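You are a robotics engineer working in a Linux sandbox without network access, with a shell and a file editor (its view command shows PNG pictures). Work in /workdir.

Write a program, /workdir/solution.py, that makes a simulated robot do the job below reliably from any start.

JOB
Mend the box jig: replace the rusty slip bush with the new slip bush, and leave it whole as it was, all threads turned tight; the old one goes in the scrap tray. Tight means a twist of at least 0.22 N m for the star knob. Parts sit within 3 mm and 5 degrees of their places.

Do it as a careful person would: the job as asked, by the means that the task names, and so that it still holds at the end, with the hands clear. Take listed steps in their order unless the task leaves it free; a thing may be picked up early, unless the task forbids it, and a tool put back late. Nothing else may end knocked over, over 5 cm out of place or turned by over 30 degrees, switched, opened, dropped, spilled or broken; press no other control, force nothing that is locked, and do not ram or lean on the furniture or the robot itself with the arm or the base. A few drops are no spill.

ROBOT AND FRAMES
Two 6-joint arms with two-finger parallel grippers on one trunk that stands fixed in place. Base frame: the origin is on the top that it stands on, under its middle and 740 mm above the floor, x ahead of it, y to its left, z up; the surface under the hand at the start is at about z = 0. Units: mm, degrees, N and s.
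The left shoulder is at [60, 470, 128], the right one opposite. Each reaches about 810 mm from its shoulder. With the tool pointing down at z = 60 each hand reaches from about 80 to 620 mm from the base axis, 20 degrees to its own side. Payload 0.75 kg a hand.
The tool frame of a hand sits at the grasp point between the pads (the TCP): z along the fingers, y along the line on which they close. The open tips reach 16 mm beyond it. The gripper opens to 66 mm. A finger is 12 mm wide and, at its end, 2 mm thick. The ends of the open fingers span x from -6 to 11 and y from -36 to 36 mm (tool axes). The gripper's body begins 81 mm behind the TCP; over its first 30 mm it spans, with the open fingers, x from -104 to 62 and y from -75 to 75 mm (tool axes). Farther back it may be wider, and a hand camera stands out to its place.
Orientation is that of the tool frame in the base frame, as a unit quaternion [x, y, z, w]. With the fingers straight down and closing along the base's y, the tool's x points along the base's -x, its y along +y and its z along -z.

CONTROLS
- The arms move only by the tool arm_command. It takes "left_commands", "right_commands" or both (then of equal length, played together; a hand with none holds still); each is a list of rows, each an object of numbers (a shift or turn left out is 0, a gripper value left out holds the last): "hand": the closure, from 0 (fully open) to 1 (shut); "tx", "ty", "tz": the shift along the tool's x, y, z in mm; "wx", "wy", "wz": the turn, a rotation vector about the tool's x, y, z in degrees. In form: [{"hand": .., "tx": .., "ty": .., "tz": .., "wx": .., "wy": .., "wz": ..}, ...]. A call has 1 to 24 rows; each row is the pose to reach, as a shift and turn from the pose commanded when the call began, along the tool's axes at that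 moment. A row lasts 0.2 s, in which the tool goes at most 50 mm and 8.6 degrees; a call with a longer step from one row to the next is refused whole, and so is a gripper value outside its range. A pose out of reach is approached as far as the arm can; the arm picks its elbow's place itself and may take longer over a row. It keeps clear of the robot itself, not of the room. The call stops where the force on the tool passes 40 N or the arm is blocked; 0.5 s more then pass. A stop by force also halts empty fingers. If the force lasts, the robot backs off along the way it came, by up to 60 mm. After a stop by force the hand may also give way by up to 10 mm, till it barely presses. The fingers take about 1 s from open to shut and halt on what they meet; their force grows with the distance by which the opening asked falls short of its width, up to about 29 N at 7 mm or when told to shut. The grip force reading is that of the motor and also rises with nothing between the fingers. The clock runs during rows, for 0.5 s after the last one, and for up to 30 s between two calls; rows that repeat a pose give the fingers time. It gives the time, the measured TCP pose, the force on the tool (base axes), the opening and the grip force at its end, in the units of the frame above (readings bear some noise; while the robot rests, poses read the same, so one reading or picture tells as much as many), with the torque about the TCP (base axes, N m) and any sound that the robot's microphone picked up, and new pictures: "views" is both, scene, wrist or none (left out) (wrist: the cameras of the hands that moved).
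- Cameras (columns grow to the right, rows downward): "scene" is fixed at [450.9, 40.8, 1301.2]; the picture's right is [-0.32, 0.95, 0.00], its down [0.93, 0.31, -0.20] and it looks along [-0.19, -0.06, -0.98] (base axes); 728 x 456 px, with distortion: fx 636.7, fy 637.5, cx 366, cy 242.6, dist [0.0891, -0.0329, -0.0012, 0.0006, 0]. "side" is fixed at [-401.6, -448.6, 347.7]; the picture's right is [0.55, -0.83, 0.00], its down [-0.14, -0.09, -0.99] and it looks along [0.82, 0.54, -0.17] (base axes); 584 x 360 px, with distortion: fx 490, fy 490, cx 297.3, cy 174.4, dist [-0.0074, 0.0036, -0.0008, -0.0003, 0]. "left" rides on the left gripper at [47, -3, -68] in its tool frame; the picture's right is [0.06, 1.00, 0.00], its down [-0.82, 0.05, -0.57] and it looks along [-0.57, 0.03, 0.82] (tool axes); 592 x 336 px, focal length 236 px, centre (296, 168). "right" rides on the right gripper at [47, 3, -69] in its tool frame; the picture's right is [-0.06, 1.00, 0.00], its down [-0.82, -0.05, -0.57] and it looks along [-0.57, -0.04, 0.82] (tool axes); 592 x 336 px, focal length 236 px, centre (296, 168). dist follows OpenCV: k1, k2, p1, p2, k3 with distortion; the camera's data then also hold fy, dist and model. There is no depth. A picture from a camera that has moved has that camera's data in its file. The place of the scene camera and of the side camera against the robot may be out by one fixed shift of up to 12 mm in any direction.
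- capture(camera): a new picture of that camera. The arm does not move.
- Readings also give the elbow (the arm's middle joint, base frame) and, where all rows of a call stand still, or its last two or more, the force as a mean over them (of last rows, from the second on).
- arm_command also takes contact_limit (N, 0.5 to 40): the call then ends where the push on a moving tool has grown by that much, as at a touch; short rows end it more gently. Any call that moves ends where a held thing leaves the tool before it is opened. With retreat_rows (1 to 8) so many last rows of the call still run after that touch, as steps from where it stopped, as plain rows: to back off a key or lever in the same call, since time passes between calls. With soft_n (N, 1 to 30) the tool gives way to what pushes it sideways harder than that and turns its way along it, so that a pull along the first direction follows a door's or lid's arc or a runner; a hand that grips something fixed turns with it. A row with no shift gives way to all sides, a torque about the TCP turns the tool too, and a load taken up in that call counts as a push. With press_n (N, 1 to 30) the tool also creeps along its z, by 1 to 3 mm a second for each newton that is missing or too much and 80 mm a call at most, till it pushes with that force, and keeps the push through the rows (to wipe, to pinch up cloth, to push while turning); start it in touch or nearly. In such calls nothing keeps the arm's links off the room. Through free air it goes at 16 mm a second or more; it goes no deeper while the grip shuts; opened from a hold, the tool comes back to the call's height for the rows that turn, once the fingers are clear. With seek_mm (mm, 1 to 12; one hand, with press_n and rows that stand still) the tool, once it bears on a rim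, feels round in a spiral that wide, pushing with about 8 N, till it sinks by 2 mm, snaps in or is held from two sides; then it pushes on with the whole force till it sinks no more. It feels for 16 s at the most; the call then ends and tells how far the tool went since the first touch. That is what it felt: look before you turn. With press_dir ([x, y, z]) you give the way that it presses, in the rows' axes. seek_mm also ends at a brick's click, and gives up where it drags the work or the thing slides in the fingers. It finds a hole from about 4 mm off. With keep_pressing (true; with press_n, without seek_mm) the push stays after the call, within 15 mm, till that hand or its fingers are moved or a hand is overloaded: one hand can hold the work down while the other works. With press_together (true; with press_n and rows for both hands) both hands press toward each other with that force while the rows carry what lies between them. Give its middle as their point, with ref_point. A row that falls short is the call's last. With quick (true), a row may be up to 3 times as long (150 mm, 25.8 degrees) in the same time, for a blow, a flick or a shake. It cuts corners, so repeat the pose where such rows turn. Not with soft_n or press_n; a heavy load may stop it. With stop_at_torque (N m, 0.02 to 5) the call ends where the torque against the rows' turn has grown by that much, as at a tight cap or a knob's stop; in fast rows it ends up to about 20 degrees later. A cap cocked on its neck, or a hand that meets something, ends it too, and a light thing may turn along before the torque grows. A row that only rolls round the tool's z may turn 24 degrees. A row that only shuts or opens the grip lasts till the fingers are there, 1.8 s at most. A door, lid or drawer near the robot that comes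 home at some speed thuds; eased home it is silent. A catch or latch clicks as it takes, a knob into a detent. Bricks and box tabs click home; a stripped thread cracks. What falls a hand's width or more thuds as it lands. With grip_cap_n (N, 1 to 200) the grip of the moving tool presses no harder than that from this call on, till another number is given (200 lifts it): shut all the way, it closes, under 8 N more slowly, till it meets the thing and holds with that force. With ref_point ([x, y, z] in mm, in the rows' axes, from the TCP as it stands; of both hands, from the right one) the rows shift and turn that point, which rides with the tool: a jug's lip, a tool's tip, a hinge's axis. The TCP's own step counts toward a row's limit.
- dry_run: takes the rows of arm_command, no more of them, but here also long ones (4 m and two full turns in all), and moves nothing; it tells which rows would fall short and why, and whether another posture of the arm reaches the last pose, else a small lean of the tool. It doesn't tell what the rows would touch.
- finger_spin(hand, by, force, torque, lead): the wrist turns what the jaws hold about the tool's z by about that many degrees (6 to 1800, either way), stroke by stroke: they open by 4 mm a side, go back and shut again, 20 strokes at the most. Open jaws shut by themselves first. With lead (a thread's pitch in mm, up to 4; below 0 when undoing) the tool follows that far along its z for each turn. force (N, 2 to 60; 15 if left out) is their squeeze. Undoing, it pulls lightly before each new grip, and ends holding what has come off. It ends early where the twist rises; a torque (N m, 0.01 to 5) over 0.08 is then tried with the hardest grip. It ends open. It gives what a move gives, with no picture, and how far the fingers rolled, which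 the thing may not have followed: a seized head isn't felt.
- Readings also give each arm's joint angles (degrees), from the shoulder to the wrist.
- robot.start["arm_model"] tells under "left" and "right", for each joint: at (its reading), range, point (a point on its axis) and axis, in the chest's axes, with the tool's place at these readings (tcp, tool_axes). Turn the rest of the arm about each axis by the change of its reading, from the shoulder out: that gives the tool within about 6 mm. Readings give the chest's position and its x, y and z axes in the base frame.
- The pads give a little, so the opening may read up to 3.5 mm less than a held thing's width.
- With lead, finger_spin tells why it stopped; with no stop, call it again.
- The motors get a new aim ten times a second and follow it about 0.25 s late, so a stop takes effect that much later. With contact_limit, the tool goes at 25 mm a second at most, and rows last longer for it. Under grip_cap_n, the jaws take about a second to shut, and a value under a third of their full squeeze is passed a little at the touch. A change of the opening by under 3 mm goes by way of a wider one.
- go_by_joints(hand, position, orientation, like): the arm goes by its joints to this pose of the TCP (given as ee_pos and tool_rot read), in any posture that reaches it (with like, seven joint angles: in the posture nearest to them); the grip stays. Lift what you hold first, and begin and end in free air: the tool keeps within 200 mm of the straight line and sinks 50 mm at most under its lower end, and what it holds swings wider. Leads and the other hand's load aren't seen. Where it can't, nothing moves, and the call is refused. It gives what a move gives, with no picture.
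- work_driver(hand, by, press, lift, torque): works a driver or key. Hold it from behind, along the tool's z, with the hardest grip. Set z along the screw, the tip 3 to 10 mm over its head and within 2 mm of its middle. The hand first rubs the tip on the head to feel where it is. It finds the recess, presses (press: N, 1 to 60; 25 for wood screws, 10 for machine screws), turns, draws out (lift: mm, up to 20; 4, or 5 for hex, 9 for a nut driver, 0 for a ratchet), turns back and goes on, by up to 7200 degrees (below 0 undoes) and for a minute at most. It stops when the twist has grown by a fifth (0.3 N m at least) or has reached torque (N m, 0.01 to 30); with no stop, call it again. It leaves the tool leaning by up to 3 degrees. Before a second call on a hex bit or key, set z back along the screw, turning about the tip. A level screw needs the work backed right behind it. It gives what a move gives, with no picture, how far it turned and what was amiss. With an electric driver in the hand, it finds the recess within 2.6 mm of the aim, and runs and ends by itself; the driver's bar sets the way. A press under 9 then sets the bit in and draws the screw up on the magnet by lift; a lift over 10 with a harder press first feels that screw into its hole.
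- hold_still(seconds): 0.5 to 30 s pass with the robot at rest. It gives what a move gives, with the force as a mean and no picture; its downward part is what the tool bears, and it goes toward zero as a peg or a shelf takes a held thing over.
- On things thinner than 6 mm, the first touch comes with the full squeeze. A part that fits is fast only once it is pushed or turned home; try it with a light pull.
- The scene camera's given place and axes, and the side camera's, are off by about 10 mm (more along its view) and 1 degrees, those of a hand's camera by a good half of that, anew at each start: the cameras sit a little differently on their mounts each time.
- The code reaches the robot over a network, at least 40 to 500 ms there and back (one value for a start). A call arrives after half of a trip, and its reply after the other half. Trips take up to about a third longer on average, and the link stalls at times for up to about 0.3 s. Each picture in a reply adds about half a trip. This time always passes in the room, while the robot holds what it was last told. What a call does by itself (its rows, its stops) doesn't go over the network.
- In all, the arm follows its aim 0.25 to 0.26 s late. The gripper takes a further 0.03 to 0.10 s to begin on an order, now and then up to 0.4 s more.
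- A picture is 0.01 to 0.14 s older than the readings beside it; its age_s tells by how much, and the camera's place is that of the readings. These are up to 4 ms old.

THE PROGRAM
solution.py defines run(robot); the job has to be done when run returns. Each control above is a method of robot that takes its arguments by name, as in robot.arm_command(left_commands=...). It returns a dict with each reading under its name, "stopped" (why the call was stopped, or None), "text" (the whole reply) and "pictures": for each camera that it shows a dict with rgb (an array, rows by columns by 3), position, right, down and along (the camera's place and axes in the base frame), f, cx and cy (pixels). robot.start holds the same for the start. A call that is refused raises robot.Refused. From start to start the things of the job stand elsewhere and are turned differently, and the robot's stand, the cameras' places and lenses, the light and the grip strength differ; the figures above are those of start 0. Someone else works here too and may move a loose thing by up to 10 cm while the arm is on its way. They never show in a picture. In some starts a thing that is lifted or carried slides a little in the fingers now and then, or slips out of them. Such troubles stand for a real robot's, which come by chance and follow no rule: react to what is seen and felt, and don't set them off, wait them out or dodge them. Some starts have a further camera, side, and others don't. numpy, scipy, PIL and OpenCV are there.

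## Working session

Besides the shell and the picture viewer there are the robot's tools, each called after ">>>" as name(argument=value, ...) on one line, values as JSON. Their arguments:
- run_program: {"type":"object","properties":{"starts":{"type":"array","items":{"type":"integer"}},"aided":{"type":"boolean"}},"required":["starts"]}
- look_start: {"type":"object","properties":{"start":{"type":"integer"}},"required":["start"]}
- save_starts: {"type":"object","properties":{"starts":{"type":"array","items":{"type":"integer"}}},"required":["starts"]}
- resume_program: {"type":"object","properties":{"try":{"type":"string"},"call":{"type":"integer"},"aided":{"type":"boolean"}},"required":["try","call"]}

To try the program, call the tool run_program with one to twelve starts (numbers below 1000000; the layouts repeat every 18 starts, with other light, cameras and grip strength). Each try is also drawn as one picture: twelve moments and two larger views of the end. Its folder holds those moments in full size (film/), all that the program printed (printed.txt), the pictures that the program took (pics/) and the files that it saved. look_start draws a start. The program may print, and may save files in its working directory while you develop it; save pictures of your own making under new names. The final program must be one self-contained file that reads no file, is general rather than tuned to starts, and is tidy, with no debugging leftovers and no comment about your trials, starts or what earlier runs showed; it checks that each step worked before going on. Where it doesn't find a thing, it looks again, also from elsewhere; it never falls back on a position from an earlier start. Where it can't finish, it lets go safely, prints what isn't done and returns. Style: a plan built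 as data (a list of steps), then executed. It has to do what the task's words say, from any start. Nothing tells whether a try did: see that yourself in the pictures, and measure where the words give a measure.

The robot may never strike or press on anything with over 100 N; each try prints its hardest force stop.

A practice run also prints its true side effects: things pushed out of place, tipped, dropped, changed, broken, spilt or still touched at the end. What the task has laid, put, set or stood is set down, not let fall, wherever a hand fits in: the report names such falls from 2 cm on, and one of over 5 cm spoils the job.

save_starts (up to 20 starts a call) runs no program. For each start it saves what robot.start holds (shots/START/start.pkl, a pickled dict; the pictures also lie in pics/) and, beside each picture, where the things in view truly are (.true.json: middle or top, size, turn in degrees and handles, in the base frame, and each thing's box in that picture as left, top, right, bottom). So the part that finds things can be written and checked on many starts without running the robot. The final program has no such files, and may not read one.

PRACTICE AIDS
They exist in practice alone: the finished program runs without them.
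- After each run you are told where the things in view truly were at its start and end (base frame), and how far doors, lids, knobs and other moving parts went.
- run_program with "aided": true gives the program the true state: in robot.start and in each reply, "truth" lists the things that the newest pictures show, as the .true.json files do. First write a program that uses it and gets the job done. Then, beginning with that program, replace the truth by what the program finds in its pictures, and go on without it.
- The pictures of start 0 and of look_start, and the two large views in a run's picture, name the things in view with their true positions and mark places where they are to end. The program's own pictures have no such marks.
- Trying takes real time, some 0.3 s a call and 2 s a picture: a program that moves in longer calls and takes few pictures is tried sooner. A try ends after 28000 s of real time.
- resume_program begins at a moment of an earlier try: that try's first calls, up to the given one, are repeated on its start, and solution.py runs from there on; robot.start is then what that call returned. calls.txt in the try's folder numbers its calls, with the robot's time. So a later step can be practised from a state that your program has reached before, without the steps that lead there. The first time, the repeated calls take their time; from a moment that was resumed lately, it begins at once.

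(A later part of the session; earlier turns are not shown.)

```bash
cd /workdir; cat dev/p4_things.py
```

```text
# ---------------------------------------------------------------- things

BUSH_ROW = (-72.0, -32.0, 32.0, 72.0)       # along the jig, from its stud
PINS = (-104.4, 104.4)
PITCH, THREAD_LENGTH = 1.25, 7.5
UPRIGHT = np.eye(4)


@dataclass(eq=False)
class Thing:
    """Something to be found; its frame has z up, and lies under its middle."""
    name: str
    shape: list
    colour: tuple
    half_size: tuple        # of its patch of colour, seen from above
    level: float            # the height of that patch
    rests: tuple            # the poses in which it lies still, each with the turn after which it looks alike


@dataclass(eq=False)
class Part(Thing):
    """A thing to be handled."""
    width: float            # between the pads
    waist: float            # the height at which the pads take it
    pad_offset: float       # of its axis along the tool's x
    period: float           # the turn about its axis after which it grips and fits alike
    seat_level: float
    entry: float            # how far above its seat it meets the hole or the stud


def bush(name, colour):
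    shape = [Prism(circle(7.9), 0, 18, colour, [(5.2,)]), Prism(circle(11.8), 18, 36, colour, [(5.2,)])]
    rests = ((UPRIGHT, 0), (shift(-22, 0, 12) @ turn(Y, 90), 360), (shift(z=36) @ turn(Y, 180), 0))
    return Part(name, shape, colour, (12, 12), 26, rests, 23, 27.5, 3, 1, 44, 18)


def star(corners=60):
    angles = np.arange(corners) * 2 * np.pi / corners
    return circle(1, corners=corners) * (16.75 + 2.75 * np.sin(5 * angles))[:, None]


def bar_shape(foot):
    holes = [(6.35, 0, y) for y in BUSH_ROW] + [(3.1, 0, y) for y in PINS] + [(4.7, 0, 0)]
    return [Prism(rectangle(11, 113.8), foot, foot + 10, BLACK, holes)]


def jig_shape(empty=None, barred=True):
    """The jig with its bushes, but for one empty hole, and with or without its bar."""
    shape = [Prism(rectangle(60, 130), 0, 10, RED),
             Prism(rectangle(30, 117.6), 43.2, 62, GREY, [] if empty is None else [(8.15, 0, empty)])]
    shape += [Prism(rectangle(30, 15, 0, y), 10, 43, RED, traced=False) for y in (-100, 100)]
    shape += [Prism(circle(11.7, 0, y), 62, 80, METAL, [(5.2, 0, y)], traced=not barred)
              for y in BUSH_ROW if y != empty]
    shape += [Prism(circle(radius, 0, y, 12), 90 if barred else 62, top, METAL, traced=False)
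              for radius, y, top in ((3, PINS[0], 95), (4, 0, 100), (3, PINS[1], 95))]
    return shape + bar_shape(80) if barred else shape


OLD, NEW = bush("rusty slip bush", RUST), bush("new slip bush", METAL)
BAR = Part("keeper bar", bar_shape(0), BLACK, (11, 114), 8, ((UPRIGHT, 180),), 22, 10, 3, 180, 80, 20)
KNOB = Part("star knob", [Prism(circle(10), 0, 8, BLUE, [(4.5,)]), Prism(star(), 8, 24, BLUE, [(4.5,)])],
            BLUE, (16, 16), 18,
            ((UPRIGHT, 72), (shift(z=24) @ turn(Y, 180), 72),
             *((shift(-15, 0, 17.1) @ turn(Y, 90) @ turn(Z, spin), 360) for spin in (18, -18))),
            33.5, 16, 0, 36, 90, 10)
TRAY = Thing("scrap tray", [Prism(rectangle(53, 73), 0, 35, YELLOW, hollow=True)],
             YELLOW, (53, 73), 18, ((UPRIGHT, 180),))
JIG = Thing("jig", jig_shape() + [Prism(circle(19.5), 90, 114, BLUE, traced=False)],
            RED, (60, 130), 10, ((UPRIGHT, 180),))


def posture(place):
    """0 for a part that stands upright, 1 for one that lies, 2 for one on its head."""
    return int(round(angle_between(place[:3, 2], Z) / 90))


def spun_like(part, place, other):
    """Of the poses in which a part looks the same at this place, the one that is turned most like the other."""
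    spin = yaw_of(inverse(place) @ other)
    return place @ turn(Z, spin - wrapped(spin, part.period))


def grips(part, place):
    """Poses of the tool on a part, each with its lean: a part that is not upright is taken aslant, to turn it up."""
    leans = ((0, 12, 24, 36) if part.period == 1 else (0,), (45, 35, 55), (135, 125, 145))[posture(place)]
    for lean in leans:
        for way in (1, -1) if lean else (1,):
            grip = shift(z=part.waist) @ turn(Y, way * lean) @ pointing_down((0, 0, 0))
            tip_height = carry(place, (0, 0, part.waist))[2] - 12
            yield grip @ shift(-part.pad_offset, 0, -8 + min(0, tip_height) * (lean > 40)), abs(lean - leans[0])


def patches(shown, crowded, half_size, count):
    """The places and turns at which an oblong best covers shown cells, with no crowded ones around it."""
    reach = span(norm(np.array(half_size)) + 16, CELL)
    offsets = grid(reach, reach)
    yaws = np.arange(-90, 90, 5.0) if half_size[0] != half_size[1] else np.zeros(1)

    def share(cells, stamp):
        weights = (stamp / stamp.sum()).reshape(len(reach), -1)
        return cv2.filter2D(cells.astype(np.float32), -1, weights, borderType=cv2.BORDER_CONSTANT).ravel()

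    scores = []
    for yaw in yaws:
        beyond = (np.abs(offsets @ turn(Z, yaw)[:2, :2]) - half_size).max(1)
        scores.append(share(shown, beyond <= 0) * (1 - share(crowded, (beyond > 5) & (beyond <= 16))) ** 2)
    best, turns = np.max(scores, 0), yaws[np.argmax(scores, 0)]
    for _ in range(count):
        cell = best.argmax()
        if best[cell] < max(0.1, 0.4 * np.max(scores)):
            return
        yield shift(*CELLS[cell]) @ turn(Z, turns[cell])
        best[norm(CELLS - CELLS[cell]) < 2.5 * half_size[0]] = 0


def likeness(view, thing, fit):
    """From 0 to 1, how well a fit explains the edges and the colours that a picture shows."""
    if fit.count < 12:
        return 0.0
    cover, clear = view.cover(thing.shape, fit.pose), view.hidden == 0
    inside = (cv2.erode(cover, np.ones((5, 5), np.uint8)) > 0) & clear
    width = 2 * int(5 * view.focal[0] / max(fit.pose[2, 3], 50)) + 1
    around = (cv2.dilate(cover, np.ones((width, width), np.uint8)) > cover) & clear
    if inside.sum() < 20 or around.sum() < 20:
        return 0.0
    own = view.colours[thing.colour]
    filled = min(1.0, own[inside].mean() / 0.3) * np.sqrt(1 - view.colours[WOOD][inside].mean())
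    return fit.support * filled * (1 - 0.5 * own[around].mean()) * (0.5 + 0.5 * view.ground[around].mean())


def fit_resting(view, thing, spot, rest, slide, sweep, doubt, tries):
    """Fit a thing that rests near a spot, sliding and turning it on the level."""
    pivot = inverse(view.camera) @ spot
    blur = max(1.2, 1.2 * view.focal[0] / norm(pivot[:3, 3]))
    steps = grid(span(slide, 3), span(slide, 3), [0], [0], [0], span(sweep, min(8, 300 / thing.half_size[1] / 1.5)))
    return view.locate(thing.shape, pivot @ rest, doubt, steps, pivot, blur=blur, tries=tries)


def search(view, thing, allowed, last=None, doubt=(8, 8, 2, 0.5, 0.5, 15)):
    """The likeliest pose of a thing that rests on the allowed cells of the bench, with its likeness."""
    fits, oblong, own = [], thing.half_size[0] != thing.half_size[1], view.colours[thing.colour]
    if last is not None:
        spot = shift(*last[:3, 3])
        fits.append(fit_resting(view, thing, spot, inverse(spot) @ last, 6, 0, doubt, 2))
    shown, crowded = view.plan(own, thing.level) & allowed, view.plan(own | ~view.ground, thing.level)
    for spot in patches(shown, crowded, thing.half_size, 4):
        for rest, period in thing.rests:
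            yaws = np.arange(0, period, 45) if period == 360 else [0]
            sweep = 6 if oblong else period / len(yaws) / 2
            fits += [fit_resting(view, thing, spot @ turn(Z, yaw), rest, max(12, 0.35 * thing.half_size[0]), sweep,
                                 doubt, 3 if len(yaws) == 1 else 1) for yaw in yaws]
    return max([(likeness(view, thing, fit), view.camera @ fit.pose) for fit in fits],
               key=lambda entry: entry[0], default=(0.0, None))


# ---------------------------------------------------------------- room to move

def surface(shape, frame):
    return carry(frame, np.concatenate([prism.surface for prism in shape]))


def outside_box(points, low, high):
    return np.maximum(np.subtract(low, points), points - high).max(1)


def room_for_hand(tool, obstacles, closed, opened):
    """The gaps that are left around the fingers, over their travel, and around the rest of the hand."""
    points = carry(inverse(tool), obstacles[norm(obstacles - carry(tool, (0, 0, -90))) < 210])
    x, y, back = points[:, 0], np.abs(points[:, 1]), 16 - points[:, 2]
    fingers = np.max([-back, back - 97, closed / 2 - y, y - opened / 2 - 2 - 0.42 * back,
                      x - 9 - 0.19 * back, -1 - 0.38 * back - x], 0)
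    body = np.minimum(outside_box(points, (-104, -75, -210), (62, 75, -81)),
                      outside_box(points, (30, -20, -81), (62, 20, -52)))
    lowest = carry(tool, np.r_[grid((-104, 62), (-75, 75), [-81]), grid([62], (-20, 20), [-52])])[:, 2].min()
    return fingers.min(initial=99), body.min(initial=lowest)


def room_on_way(tool, obstacles, opening, load):
    """The least gap around the hand, and around the points of its load, which are in the tool's frame."""
    room = min(room_for_hand(tool, obstacles, 0, opening))
    if load is None:
        return min(room, tool[2, 3] - 16)
    near = carry(inverse(tool), obstacles[norm(obstacles - tool[:3, 3]) < 160])
    return min(room, outside_box(near, load.min(0), load.max(0)).min(initial=carry(tool, load)[:, 2].min()))


def cell_of(points):
    index = np.round((points[:, :2] - CELLS[0]) / CELL).astype(int)
    return np.ravel_multi_index(index.T, PLAN_SIZE, mode="clip")


def near_to(points, distance):
    """The cells of the bench that lie within a distance of some points, as seen from above."""
    unmarked = np.ones(len(CELLS), bool)
    unmarked[cell_of(points)] = False
    return ndimage.distance_transform_edt(unmarked.reshape(PLAN_SIZE)) * CELL <= distance


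class Bench:
    """Where the bench is bare, and how high the things stand that are no part of the job."""

    def __init__(self, shoulders):
        self.camera_rise = 0.0      # by how much the fixed camera is higher than it says
        self.bare = np.zeros(PLAN_SIZE, bool)
        self.clutter = np.zeros(PLAN_SIZE, bool)
        self.standing = np.zeros((0, 3))
        robot = [Prism(circle(46), 0, 50, BLACK), Prism(circle(26), 50, 600, BLACK)]
        for x, y, _ in shoulders:
            robot += [Prism(circle(115, x - 45, y), 0, 20, BLACK), Prism(circle(65, x - 20, y), 20, 160, BLACK)]
        self.robot = surface(robot, UPRIGHT)
        self.under_robot = near_to(self.robot, 8)

    def learn(self, view, known):
        """Map the bench from a picture, but for the pixels of known things."""
        pieces, _ = ndimage.label(ndimage.binary_opening(view.plan(view.colours[WOOD], 0), np.ones((4, 4))))
        self.bare |= (pieces > 0) & (np.bincount(pieces.ravel())[pieces] > (90 / CELL) ** 2)
        lit = view.plan(~view.colours[BLACK] & (known == 0), 0) & ~self.bare & ~self.under_robot
        wide = ndimage.binary_opening(ndimage.binary_closing(lit, np.ones((9, 9))) & ~self.bare, np.ones((14, 14)))
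        self.clutter |= ndimage.binary_dilation(wide, iterations=2) & ~self.bare

        # The small things are low; the wide ones may rise as steeply as the leaflet does from its foot.
        pieces, _ = ndimage.label(self.clutter)
        tall = np.bincount(pieces.ravel())[pieces] > (140 / CELL) ** 2
        heights = np.where(tall, np.minimum(2.1 * CELL * ndimage.distance_transform_edt(~self.bare), 270), 22)
        chosen = self.clutter.copy()
        chosen[::2], chosen[:, ::2] = False, False
        self.standing = np.c_[CELLS[chosen.ravel()], heights[chosen]]

    def may_hold(self):
        """The cells in which a loose thing may be."""
        return ~self.clutter & ~self.under_robot & (CELLS[:, 0] > -70).reshape(PLAN_SIZE)
```

```bash
cd /workdir; cat dev/p5_job.py; cat dev/hooks.py
```

```text
# ---------------------------------------------------------------- the job

Hold = namedtuple("Hold", "arm part grip")      # grip: the tool's pose in the part's frame
Option = namedtuple("Option", "merit place")
NO_OPTION = Option(-np.inf, None)
COMFORT = 20.0                                  # the merit of a pose with all the room that is wanted
STROKE = 288.0                                  # a whole number of the knob's ten gripping faces


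def lifted(frame, height):
    return shift(z=height) @ frame


class Job:
    """What is known of the bench, and the skills that the plan's steps are made of."""

    def __init__(self, robot):
        self.link = Link(robot)
        self.arms = [Arm(self.link, side) for side in ("right", "left")]
        self.arm = self.arms[0]         # the one at work
        self.bench = Bench([arm.shoulder for arm in self.arms])
        self.jig = None
        self.hole = None                # where along the jig the rusty bush was found
        self.places = {}                # where each thing was last seen or put
        self.seated = {OLD, BAR, KNOB}
        self.hold = None

    # The jig and what is around it

    def seat_of(self, part):
        return self.jig @ shift(0, self.hole if part in (OLD, NEW) else 0, part.seat_level)

    def jig_as_it_is(self, but=None):
        seated = self.seated - {but}
        return jig_shape(None if seated & {OLD, NEW} else self.hole, BAR in seated)

    def obstacles(self, but=None):
        in_hand = self.hold.part if self.hold else None
        things = [surface(thing.shape, place) for thing, place in self.places.items() if thing not in (but, in_hand)]
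        jig = [] if self.jig is None else [surface(self.jig_as_it_is(but), self.jig)]
        return np.concatenate([self.bench.robot, self.bench.standing] + jig + things)

    def spots(self, part, towards):
        """Free places on the bench for a part, the nearest to a point first."""
        free = self.bench.bare & ~near_to(self.obstacles(but=part), 12) & (CELLS[:, 0] > 0).reshape(PLAN_SIZE)
        depth = (ndimage.distance_transform_edt(free) * CELL).ravel()
        length = part.half_size[1] - part.half_size[0]
        cells = np.flatnonzero(depth > part.half_size[0] + (14 if length else 26))
        found = []
        for cell in cells[np.argsort(norm(CELLS[cells] - towards[:2]))][::4]:
            if len(found) < 16 and all(norm(CELLS[cell] - spot[:2, 3]) > 45 for spot in found):
                for yaw in (0, 20, -20, 45, -45, 70, -70, 90) if length else (0,):
                    spot = shift(*CELLS[cell]) @ turn(Z, yaw)
                    if depth[cell_of(carry(spot, span(length, 6)[:, None] * Y))].min() > part.half_size[0] + 8:
                        found.append(spot)
                        break
        return found

    # Seeing

    def look(self):
        """A picture from the hand at work, whose errors are learnt anew where the jig is in it."""
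        arm = self.arm
        view = arm.look()
        hidden = view.hidden.copy()
        if self.hold:
            hidden |= view.cover(self.hold.part.shape, inverse(self.hold.grip @ arm.mount))
        if KNOB in self.seated:
            hidden |= view.cover([Prism(circle(20), 90, 122, BLUE)], inverse(view.camera) @ self.jig)
        searches = [((2.5, 2.5, 2.5, 0.5, 0.5, 0.5), None),
                    ((4, 4, 4, 1, 1, 1), grid(span(9, 3), span(9, 3), span(4, 4), [0], [0], [0]))]
        if not arm.calibrated:
            searches = [((15, 15, 15, 3, 3, 3), grid(span(56, 4), span(56, 4), span(12, 12), [0], [0], span(6, 3)))]
        for doubt, steps in searches:
            fit = view.locate(self.jig_as_it_is(), inverse(view.camera) @ self.jig, doubt, steps,
                              inverse(arm.mount) if arm.calibrated else None, hidden, blur=2.5)
            if fit.support > 0.66 and fit.count > (110 if arm.calibrated else 250):
                view.camera = self.jig @ inverse(fit.pose)
                arm.learn_pose(view.camera @ inverse(arm.mount))
                arm.calibrated = True
                break
        return view

    def overview(self):
        """A picture from the fixed camera, with both arms out of its way."""
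        for arm in self.arms:
            self.park(arm)
        view = View(self.link.call("capture", camera="scene")["pictures"]["scene"])
        view.camera = lifted(view.camera, self.bench.camera_rise)
        return view

    def pick_out(self, view, thing, near=True):
        """Seek a loose thing in a picture and note its place; tells whether it was there."""
        allowed = self.bench.may_hold()
        if thing.colour in (METAL, BLACK):
            allowed &= ~view.plan(view.cover(self.jig_as_it_is()[1:], inverse(view.camera) @ self.jig), thing.level)
        merit, place = search(view, thing, allowed, self.places.get(thing) if near else None)
        if merit > 0.4:
            self.places[thing] = place
        return merit > 0.4

    def sight(self, thing):
        """Look for a thing from where the hand is; tells whether it was seen."""
        view = self.look()
        if thing not in self.seated:
            return self.pick_out(view, thing)
        spot = shift(*self.places[thing][:3, 3])
        fit = fit_resting(view, thing, spot, inverse(spot) @ self.places[thing], 3, 36 * (thing is KNOB),
                          (2, 2, 4, 1, 1, 15 if thing is KNOB else 1), 3)
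        if fit.support > 0.5:
            self.places[thing] = view.camera @ fit.pose
        return fit.support > 0.5

    def find(self, thing):
        """Seek a thing that is not where it was: from above, then with the hands' cameras all over the bench."""
        around = self.places.pop(thing, self.jig)[:3, 3] * (1, 1, 0)
        if self.pick_out(self.overview(), thing):
            return
        points = grid((100, 220, 340), np.arange(-540, 400, 180), [0])
        for point in [around] + sorted(points, key=lambda p: norm(p - around)):
            for arm in sorted(self.arms, key=lambda a: norm(a.shoulder - point))[:1]:
                self.use(arm)
                stance = self.vantage(point, 200)
                if stance is not None:
                    self.travel(stance)
                    if self.sight(thing):
                        return
        raise Trouble(f"the {thing.name} is nowhere to be seen")

    def feel_grip(self):
        """Make sure that the part is still in the hand, and see how it sits there."""
        arm, part, grip = self.hold
        if arm.opening > 0.6 * part.width:
            view, pivot = self.look(), inverse(arm.mount) @ shift(part.pad_offset, 0, 8)
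            doubt = (2.5, 0.4, 2.5, 0.7, 4, 8 if part is KNOB else 0.7)
            for steps in (None, grid(span(14, 2), [0], span(10, 2), [0], span(28, 4), [0])):
                fit = view.locate(part.shape, inverse(grip @ arm.mount), doubt, steps, pivot)
                if fit.support > (0.6 if steps is None else 0.45):
                    self.hold = Hold(arm, part, inverse(arm.mount @ fit.pose))
                    return
            if abs(arm.opening - part.width) < 4:
                return
        self.let_go()
        raise Trouble(f"the {part.name} has slipped out of the fingers")

    # Moving

    def option(self, arm, part, grip, places, obstacles, rise):
        """The best of some places, and of the turns about the part's axis, for a hand with this grip."""
        best = NO_OPTION
        for number, place in enumerate(places):
            step = 18 if posture(place) == 1 and part is KNOB else max(part.period, 15)
            for spin in np.arange(0, 360, step):
                tool = place @ turn(Z, spin) @ grip
                if abs(tool[2, 1]) > 0.14 or tool[2, 2] > -0.45:
                    continue
                fingers, body = room_for_hand(tool, obstacles, part.width, part.width + 16)
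                stretch = norm(arm.to_wrist(lifted(tool, rise)))
                merit = min(fingers, 8) + 0.5 * min(body, 24) - 0.15 * max(0, stretch - 555) - 0.3 * number
                if min(fingers, body) < 0.5 or stretch > 595 or merit <= best.merit:
                    continue
                joints = arm.posture_for(tool)
                if joints is not None and arm.posture_for(lifted(tool, rise)) is not None:
                    merit -= 0.004 * abs(joints[5]) + 0.1 * max(0, abs(joints[5]) - 125) + 0.1 * max(0, 35 - joints[4])
                    best = max(best, Option(merit, place @ turn(Z, spin)), key=lambda option: option.merit)
            if best.merit > COMFORT - 1 - 0.3 * number:
                break
        return best

    def vantage(self, point, height):
        """A pose above a point, or drawn back towards the shoulder, from which the hand's camera sees it."""
        obstacles, towards = self.obstacles(), unit((self.arm.shoulder - point) * (1, 1, 0))
        outward = np.degrees(np.arctan2(-towards[1], -towards[0]))
        for back in (0, 50, 100, 150, 200):
            for yaw in (0, outward, 90, -90, 180) if back < 60 else (outward,):
                tool = pointing_down(point + height * Z + back * towards, yaw)
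                if self.arm.posture_for(tool) is not None and min(room_for_hand(tool, obstacles, 0, 66)) > 25:
                    return tool
        return None

    def travel(self, goal, arm=None):
        """Go up, across and down to a pose, no higher than leaves room for the hand and its load."""
        arm, obstacles = arm or self.arm, self.obstacles()
        start, routes = arm.tool, []
        load = surface(self.hold.part.shape, inverse(self.hold.grip)) if self.hold and self.hold.arm is arm else None
        for extra, detour in grid((0, 20, 45, 75, 110, 150, 200), (0, 70, -70)):
            level = max(start[2, 3], goal[2, 3]) + extra
            stops = [arm.within_reach(lifted(end, level - end[2, 3])) for end in (start, goal)]
            if detour:
                middle = (stops[0][:3, 3] + stops[1][:3, 3]) / 2 + detour * X
                stops.insert(1, arm.within_reach(pose(middle, stops[1][:3, :3])))
            try:
                path = arm.path_through(stops, 20)
            except Trouble:
                continue
            across = [arm.true_pose(joints) for joints in path[len(arm.line_to(stops[0], path[0], 20)):]]
            routes.append((min(room_on_way(tool, obstacles, arm.opening, load) for tool in across), stops))
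            if routes[-1][0] > 15:
                break
        room, stops = max(routes, key=lambda route: route[0], default=(-1, None))
        if room < 0:
            raise Trouble(f"there is no clear way for the {arm.side} hand")
        self.go(*stops, goal, arm=arm)

    def go(self, *goals, arm=None, **options):
        if not (arm or self.arm).move(*goals, **options):
            raise Trouble("a move was stopped: " + str(self.link.last["stopped"]))

    def park(self, arm):
        outward = np.sign(arm.shoulder[1])
        rest = pointing_down(arm.shoulder + (260, 30 * outward, 160), -10 * outward)
        if norm(gap(rest, arm.tool)[:3]) > 60:
            self.travel(rest, arm)

    def use(self, arm):
        """Put one arm to work: the other stands back, and this one learns its errors from the jig."""
        for other in self.arms:
            if other is not arm:
                self.park(other)
        self.arm = arm
        for offset in ((-20, 0, 230), (-60, 40, 260), (-40, -40, 210), (-100, 0, 240)):
            if arm.calibrated:
                return
            if arm.mount is None:
                arm.find_mount()
            stance = self.vantage(carry(self.jig, offset) * (1, 1, 0), offset[2])
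            if stance is not None:
                self.travel(stance)
                if arm.mount is not None or arm.find_mount():
                    self.look()
        if not arm.calibrated:
            raise Trouble(f"the {arm.side} hand's camera does not make out the jig")

    # Handling

    def choose(self, part, targets):
        """The arm and the grip with the most room, both at the part and at one of the targets."""
        obstacles, place, choices = self.obstacles(but=part), self.places[part], [(-np.inf, None, None, None)]
        rise = part.entry + 12
        for arm in sorted(self.arms, key=lambda arm: arm is not self.arm):
            for grip, lean in grips(part, place):
                cost = 0.12 * lean + 3 * (arm is not self.arm)
                if max(choices, key=lambda choice: choice[0])[0] >= 2 * COMFORT - 1 - cost:
                    continue
                here = self.option(arm, part, grip, [place], obstacles, rise)
                if here.place is not None:
                    there = self.option(arm, part, grip, targets, obstacles, rise)
                    choices.append((here.merit + there.merit - cost, arm, grip, here.place))
        return max(choices, key=lambda choice: choice[0])[1:]

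    def pick(self, part, grip, place):
        """Close in on a part, looking again on the way; tells whether it was there to be taken."""
        arm = self.arm
        arm.set_fingers(FULL_OPENING if part not in self.seated else part.width + 16)
        high = part.entry + 12 if part in self.seated else 65
        self.travel(arm.within_reach(lifted(place @ grip, high)))
        for height in (24, 0):
            if not self.sight(part):
                if part in self.seated:
                    raise Trouble(f"the {part.name} is not to be seen in its place")
                self.find(part)
                return False
            seen = spun_like(part, self.places[part], place)
            if norm(gap(seen, place)[:3]) > 14 or norm(gap(seen, place)[3:]) > 20:
                return False
            place = seen
            if arm.opening > part.width + 18:
                arm.set_fingers(part.width + 16)
            arm.settle(lifted(place @ grip, height), within=0.7 if height == 0 else 1.5, pace=12)
        arm.set_fingers(0)
        if abs(arm.opening - part.width) > 4:
            self.let_go()
            return False
        self.lift_out(part, inverse(place) @ arm.tool)
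        return True

    def lift_out(self, part, grip):
        self.hold = Hold(self.arm, part, grip)
        start = self.arm.tool
        self.arm.move(lifted(start, part.entry + 12), pace=4, free=False)
        if self.arm.tool[2, 3] > start[2, 3] + part.entry or self.arm.opening < 0.6 * part.width:
            self.seated.discard(part)
        self.feel_grip()
        if part in self.seated:
            self.go(start, pace=4, free=False)
            self.let_go()
            raise Trouble(f"the {part.name} does not come off")

    def let_go(self, rise=32):
        """Open the fingers and draw the hand up."""
        arm, width = self.arm, self.hold.part.width if self.hold else self.arm.opening
        self.hold = None
        arm.set_fingers(max(width, arm.opening) + 16)
        self.go(arm.within_reach(lifted(arm.tool, rise)), pace=10)

    def fetch(self, part, targets):
        """Get a part, the right way up, into a hand that can take it to one of the targets."""
        for _ in range(10):
            if part not in self.places:
                self.find(part)
            place = self.places[part]
            stage = targets(), (None, None, None)
            if posture(place) == 0:
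                stage = stage[0], self.choose(part, stage[0])
            if stage[1][0] is None:
                spots = self.spots(part, (place if posture(place) else stage[0][0])[:3, 3])
                if posture(place) == 2:
                    lying = next(rest for rest, _ in part.rests if posture(rest) == 1)
                    spots = [spot @ turn(Z, yaw) @ lying for spot in spots[:4] for yaw in range(0, 360, 45)]
                stage = spots, self.choose(part, spots)
                final = False
            else:
                final = True
            arm, grip, place = stage[1]
            if arm is None:
                raise Trouble(f"no hand can get at the {part.name}")
            self.use(arm)
            if self.pick(part, grip, place):
                if final:
                    return
                self.set_down(stage[0])
        raise Trouble(f"the {part.name} could not be taken up")

    def carry_over(self, targets, height):
        """Bring the part in the hand over the best of the targets, and tell which that is."""
        arm, part, grip = self.hold
        place = self.option(arm, part, grip, targets, self.obstacles(), part.entry + 12).place
        if place is None:
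            raise Trouble(f"the {part.name} sits too badly in the hand to be placed")
        self.travel(arm.within_reach(lifted(place @ grip, height)))
        self.feel_grip()
        return place

    def set_down(self, targets):
        place = self.carry_over(targets, 40)
        part = self.hold.part
        self.arm.settle(lifted(place @ self.hold.grip, 8), within=2.0, pace=12)
        self.arm.move(lifted(place @ self.hold.grip, -2), pace=2.5, free=False)
        self.places[part] = place
        self.let_go(45)
        if not self.sight(part):
            self.find(part)

    def put_in(self, part):
        """Lower the part in the hand into its hole or over its stud, as far as it goes."""
        arm = self.arm
        seat = self.carry_over([self.seat_of(part)], part.entry + 20)
        floor = THREAD_LENGTH if part is KNOB else 0
        for _ in range(5):
            arm.settle(lifted(seat @ self.hold.grip, part.entry + 9), within=0.6, pace=8)
            self.feel_grip()
            arm.settle(lifted(seat @ self.hold.grip, part.entry + 3), within=0.3, pace=3)
            arm.move(lifted(seat @ self.hold.grip, part.entry - 4), pace=1.5, free=False)
            if self.height_over(seat) > part.entry - 1.2 and part is not KNOB:
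                arm.seek(7)
            if self.height_over(seat) < part.entry - 1.2:
                arm.move(lifted(seat @ self.hold.grip, floor - 1.5), pace=2.5, free=False)
                if self.height_over(seat) < floor + 1.5:
                    self.places[part] = lifted(seat, floor)
                    return
            self.go(lifted(arm.tool, part.entry + 9 - self.height_over(seat)), pace=4, free=False)
        raise Trouble(f"the {part.name} does not go into its place")

    def height_over(self, seat):
        return (self.arm.tool @ inverse(self.hold.grip))[2, 3] - seat[2, 3]

    def grip_knob(self, roll):
        """Shut the fingers on two faces of the knob, with the wrist at about this roll; tells how high the knob is."""
        grip, _ = next(grips(KNOB, self.places[KNOB]))

        def stance():
            frames = [shift(*self.places[KNOB][:3, 3]) @ turn(Z, yaw_of(self.places[KNOB]) + spin) @ grip
                      for spin in range(0, 360, 36)]
            rolls = [self.arm.posture_for(frame) for frame in frames]
            return frames[np.argmin([np.inf if joints is None else abs(joints[5] - roll) for joints in rolls])]

        self.arm.set_fingers(KNOB.width + 16)
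        if norm(gap(stance(), self.arm.tool)[:3]) > 12:
            self.travel(self.arm.within_reach(lifted(stance(), 24)))
        else:
            self.go(stance())
        if not self.sight(KNOB):
            raise Trouble("the star knob is not to be seen on its stud")
        self.arm.settle(stance(), within=0.8, pace=12)
        self.arm.set_fingers(0)
        if abs(self.arm.opening - KNOB.width) > 4:
            raise Trouble("the fingers have missed the star knob")
        return self.places[KNOB][2, 3] - KNOB.seat_level

    def arm_for_knob(self):
        return min(self.arms, key=lambda arm: max(norm(arm.to_wrist(pointing_down(carry(self.jig, 140 * Z)))), 565)
                   + 5 * (arm is not self.arm))

    # The steps of the plan

    def survey(self):
        view = self.overview()
        merit, jig = search(view, JIG, np.ones(PLAN_SIZE, bool), doubt=(15, 15, 10, 1, 1, 5))
        if merit < 0.4:
            raise Trouble("the jig is not to be seen")
        self.bench.camera_rise -= jig[2, 3]
        view.camera = lifted(view.camera, -jig[2, 3])
        self.jig = shift(*jig[:2, 3]) @ turn(Z, yaw_of(jig))
        self.places.update({part: self.seat_of(part) for part in (BAR, KNOB)})
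        self.bench.learn(view, view.cover(JIG.shape, inverse(view.camera) @ self.jig) | view.colours[YELLOW])
        for thing in (TRAY, NEW):
            self.pick_out(view, thing)

    def undo_knob(self):
        self.use(self.arm_for_knob())
        for _ in range(16):
            height = self.grip_knob(STROKE / 2)
            if not self.arm.roll(-STROKE, advance=-PITCH * STROKE / 360):
                raise Trouble("the star knob does not turn")
            self.places[KNOB] = moved(self.places[KNOB], np.array([0, 0, PITCH * STROKE / 360, 0, 0, STROKE]))
            if height > THREAD_LENGTH - 0.8:
                self.lift_out(KNOB, inverse(self.places[KNOB]) @ self.arm.tool)
                return
        raise Trouble("the star knob does not come off its thread")

    def set_aside(self, part):
        def targets():
            return self.spots(part, self.jig[:3, 3] - 60 * X + 100 * unit(self.arm.shoulder - self.jig[:3, 3]))

        if not self.hold:
            self.fetch(part, targets)
        self.set_down(targets())

    def find_rusty(self):
        for height in (150, 190, 120):
            stance = self.vantage(self.jig[:3, 3] - 10 * X, height)
            if stance is None:
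                continue
            self.arm.set_fingers(FULL_OPENING)
            self.travel(stance)
            view = self.look()
            tops = [view.project(carry(inverse(view.camera) @ self.jig, raised(circle(8.5, 0, y), 80))) for y in BUSH_ROW]
            rust = [(view.read(view.colours[RUST], top) & view.contains(top)).mean() for top in tops]
            if max(rust) > 0.5:
                self.hole = BUSH_ROW[np.argmax(rust)]
                self.places[OLD] = self.seat_of(OLD)
                return
        raise Trouble("no bush looks rusty")

    def scrap(self):
        def targets():
            if TRAY not in self.places:
                self.find(TRAY)
            return [self.places[TRAY] @ shift(x, y, 4 - self.places[TRAY][2, 3])
                    for x, y in ((0, 0), (0, -30), (0, 30), (-15, -35), (-15, 35))]

        self.fetch(OLD, targets)
        self.set_down(targets())

    def fit(self, part):
        self.fetch(part, lambda: [self.seat_of(part)])
        self.put_in(part)
        self.seated.add(part)
        if part is not KNOB:
            self.let_go()
            if not self.sight(part):
                raise Trouble(f"the {part.name} is not to be seen in its place")

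    def tighten(self):
        self.hold = None
        for _ in range(16):
            height = self.grip_knob(-STROKE / 2)
            self.arm.move(lifted(self.arm.tool, -2), free=False)
            for _ in range(3):
                done = not self.arm.roll(STROKE / 3, pace=4.2, advance=PITCH * STROKE / 1080, stop_at_torque=0.15)
                if done:
                    return
            self.places[KNOB] = moved(self.places[KNOB], np.array([0, 0, -PITCH * STROKE / 360, 0, 0, -STROKE]))

    def finish(self):
        self.let_go()
        self.overview()

    def recover(self):
        if self.hold:
            self.set_down(self.spots(self.hold.part, self.arm.tool[:3, 3]))


Step = namedtuple("Step", "aim skill arguments")
PLAN = [
    Step("find the jig, the tray and the new bush", Job.survey, ()),
    Step("undo the star knob", Job.undo_knob, ()),
    Step("set the star knob aside", Job.set_aside, (KNOB,)),
    Step("set the keeper bar aside", Job.set_aside, (BAR,)),
    Step("find the rusty bush", Job.find_rusty, ()),
    Step("put the rusty bush in the scrap tray", Job.scrap, ()),
    Step("fit the new bush", Job.fit, (NEW,)),
    Step("put the keeper bar back", Job.fit, (BAR,)),
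    Step("put the star knob on its stud", Job.fit, (KNOB,)),
    Step("turn the star knob tight", Job.tighten, ()),
    Step("take the hands clear", Job.finish, ()),
]


def run(robot):
    job = Job(robot)
    for number, step in enumerate(PLAN):
        for _ in range(4):
            try:
                step.skill(job, *step.arguments)
                break
            except Trouble as trouble:
                print(f"Trying to {step.aim}: {trouble}.")
                try:
                    job.recover()
                except Trouble as more:
                    print(f"Recovering: {more}.")
        else:
            print("Not done: " + "; ".join(step.aim for step in PLAN[number:]) + ".")
            return
    print("The jig is mended.")
"""dev only: logging wrappers"""
import sys, time, pickle, functools, traceback
import numpy as np
np.set_printoptions(precision=2, suppress=True, linewidth=220)
def install(g):
    Job,Arm,Link,View=g['Job'],g['Arm'],g['Link'],g['View']
    out=open('dbg.txt','w',buffering=1); S=dict(depth=0,job=None,truth={},calls=0,pics=[])
    def P(*a): print('  '*S['depth']+' '.join(str(x) for x in a),file=out)
    g['DBG']=P
    def short(x):
        if isinstance(x,np.ndarray) and x.shape==(4,4):
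            j=S['job'].jig if S['job'] is not None and S['job'].jig is not None else np.eye(4)
            f=g['inverse'](j)@x
            if f[2,2]<-0.3 and abs(np.linalg.det(f[:3,:3])-1)<1e-3: f=f@g['turn'](g['Y'],180); t='v'
            else: t=''
            return t+str(np.r_[f[:3,3],g['yaw_of'](f),g['angle_between'](f[:3,2],g['Z'])].round(1))
        if hasattr(x,'name'): return x.name
        if hasattr(x,'side'): return x.side
        if isinstance(x,(list,tuple)): return '('+','.join(short(y) for y in x[:4])+('..' if len(x)>4 else '')+')'
        if isinstance(x,(float,np.floating)): return f'{x:.2f}'
        if isinstance(x,(View,)) or callable(x): return '_'
        if isinstance(x,np.ndarray) and x.size>12: return 'arr'
        return str(x)
    def wrap(cls,name,after=None,pre=True):
        f=getattr(cls,name)
        @functools.wraps(f)
        def w(self,*a,**k):
            if cls is Job: S['job']=self
            head=f"{name} {' '.join(short(x) for x in a)} {' '.join(f'{n}={short(v)}' for n,v in k.items())}"
            if pre: P(head); S['depth']+=1
            try: r=f(self,*a,**k)
            except Exception as e:
                if pre: S['depth']-=1
                P('!!',name,repr(e)); raise
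            if pre: S['depth']-=1
            if after: P(('=> ' if pre else head+' => ')+after(self,r,*a))
            return r
        setattr(cls,name,w)
    def tru(t):
        v=S['truth'].get(t.name)
        return '' if v is None else f' TRUE {v}'
    def armst(a):
        L=a.link.last
        return f"#{S['calls']} {a.side[0]} {short(a.tool)} op {a.opening} F{L[a.side+'_wrist_force']} Tz {L[a.side+'_torque'][2]}"+(f" STOP {L['stopped']}" if L.get('stopped') else '')
    for n in 'survey undo_knob set_aside find_rusty scrap fit tighten finish recover fetch lift_out let_go set_down put_in carry_over find overview travel'.split():
        if hasattr(Job,n): wrap(Job,n)
    wrap(Job,'pick',lambda s,r,*a:str(r)); wrap(Job,'grip_knob',lambda s,r,*a:short(r))
    wrap(Job,'choose',lambda s,r,*a:short(r)+('' if r[0] is None else ' tool '+short(r[2]@r[1])),pre=False)
    wrap(Job,'sight',lambda s,r,t,*a:f"{r} {short(s.places.get(t))}{tru(t)}")
    wrap(Job,'feel_grip',lambda s,r,*a:'held '+str(g['untwist'](g['inverse'](s.hold.grip)@g['turn'](g['Y'],180)))+' at '+short(s.arm.tool@g['inverse'](s.hold.grip))+tru(s.hold.part))
    for n in('move','roll','seek','set_fingers'): wrap(Arm,n,lambda s,r,*a:armst(s),pre=False)
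    wrap(Arm,'find_mount',lambda s,r:str(r),pre=False)
    lp=Arm.learn_pose
    def learn(self,T): P('learn',g['gap'](T,self.tool),S.get('fit')); lp(self,T)
    Arm.learn_pose=learn
    lo=View.locate
    def loc(self,*a,**k):
        r=lo(self,*a,**k); S['fit']=(round(float(r.support),2),r.count)
        if sys._getframe(1).f_code.co_name in('feel_grip',) or (sys._getframe(1).f_code.co_name=='look' and r.support<=0.66 and r.count>40): P('fit',sys._getframe(1).f_code.co_name,S['fit'])
        return r
    View.locate=loc
    se=g['search']
    def search(view,thing,*a,**k):
        r=se(view,thing,*a,**k); P('search',thing.name,short(r)); return r
    g['search']=search
    lk=Arm.look
    def look(self):
        v=lk(self); j=S['job']
        S['pics'].append(dict(tag=f"#{S['calls']}",pic=self.link.last['pictures'][self.side],camera=v.camera,hidden=v.hidden.copy(),mount=self.mount,opening=self.opening,truth=self.link.last.get('truth'),J=j.jig,hold=None if not j.hold else (j.hold.part.name,j.hold.grip),places={t.name:p for t,p in j.places.items()},seated=[t.name for t in j.seated],hole=j.hole))
        P(f"pic {len(S['pics'])-1} #{S['calls']}"); return v
    Arm.look=look
    ca=Link.call
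    def call(self,name,**k):
        S['calls']+=1; r=ca(self,name,**k)
        for t in r.get('truth') or []:
            if 'centre' in t:
                if t['name']=='star knob' and 'K' not in S: S['K']=np.array(t['centre'])*(1,1,0)
                S['truth'][t['name']]=((np.array(t['centre'])-S.get('K',0)).tolist(),t['yaw'],t['tilt'])
        extra=[l for l in r.get('text','').split('\n') if l and not l.startswith(('left_','right_','chest','clock','truth','fingers rolled'))]
        if extra and name!='capture': P('TEXT',' | '.join(extra)[:300])
        return r
    Link.call=call
    for i,st in enumerate(g['PLAN']): g['PLAN'][i]=st._replace(skill=getattr(Job,st.skill.__name__))
    run=g['run']
    def run2(robot):
        pr=print
        def both(*a,**k): pr(*a,**k); P('PRINT',*a)
        g['print']=both
        try: run(robot)
        except Exception: P(traceback.format_exc()); raise
        finally: pickle.dump(S['pics'],open('log.pkl','wb'))
    g['run']=run2
```

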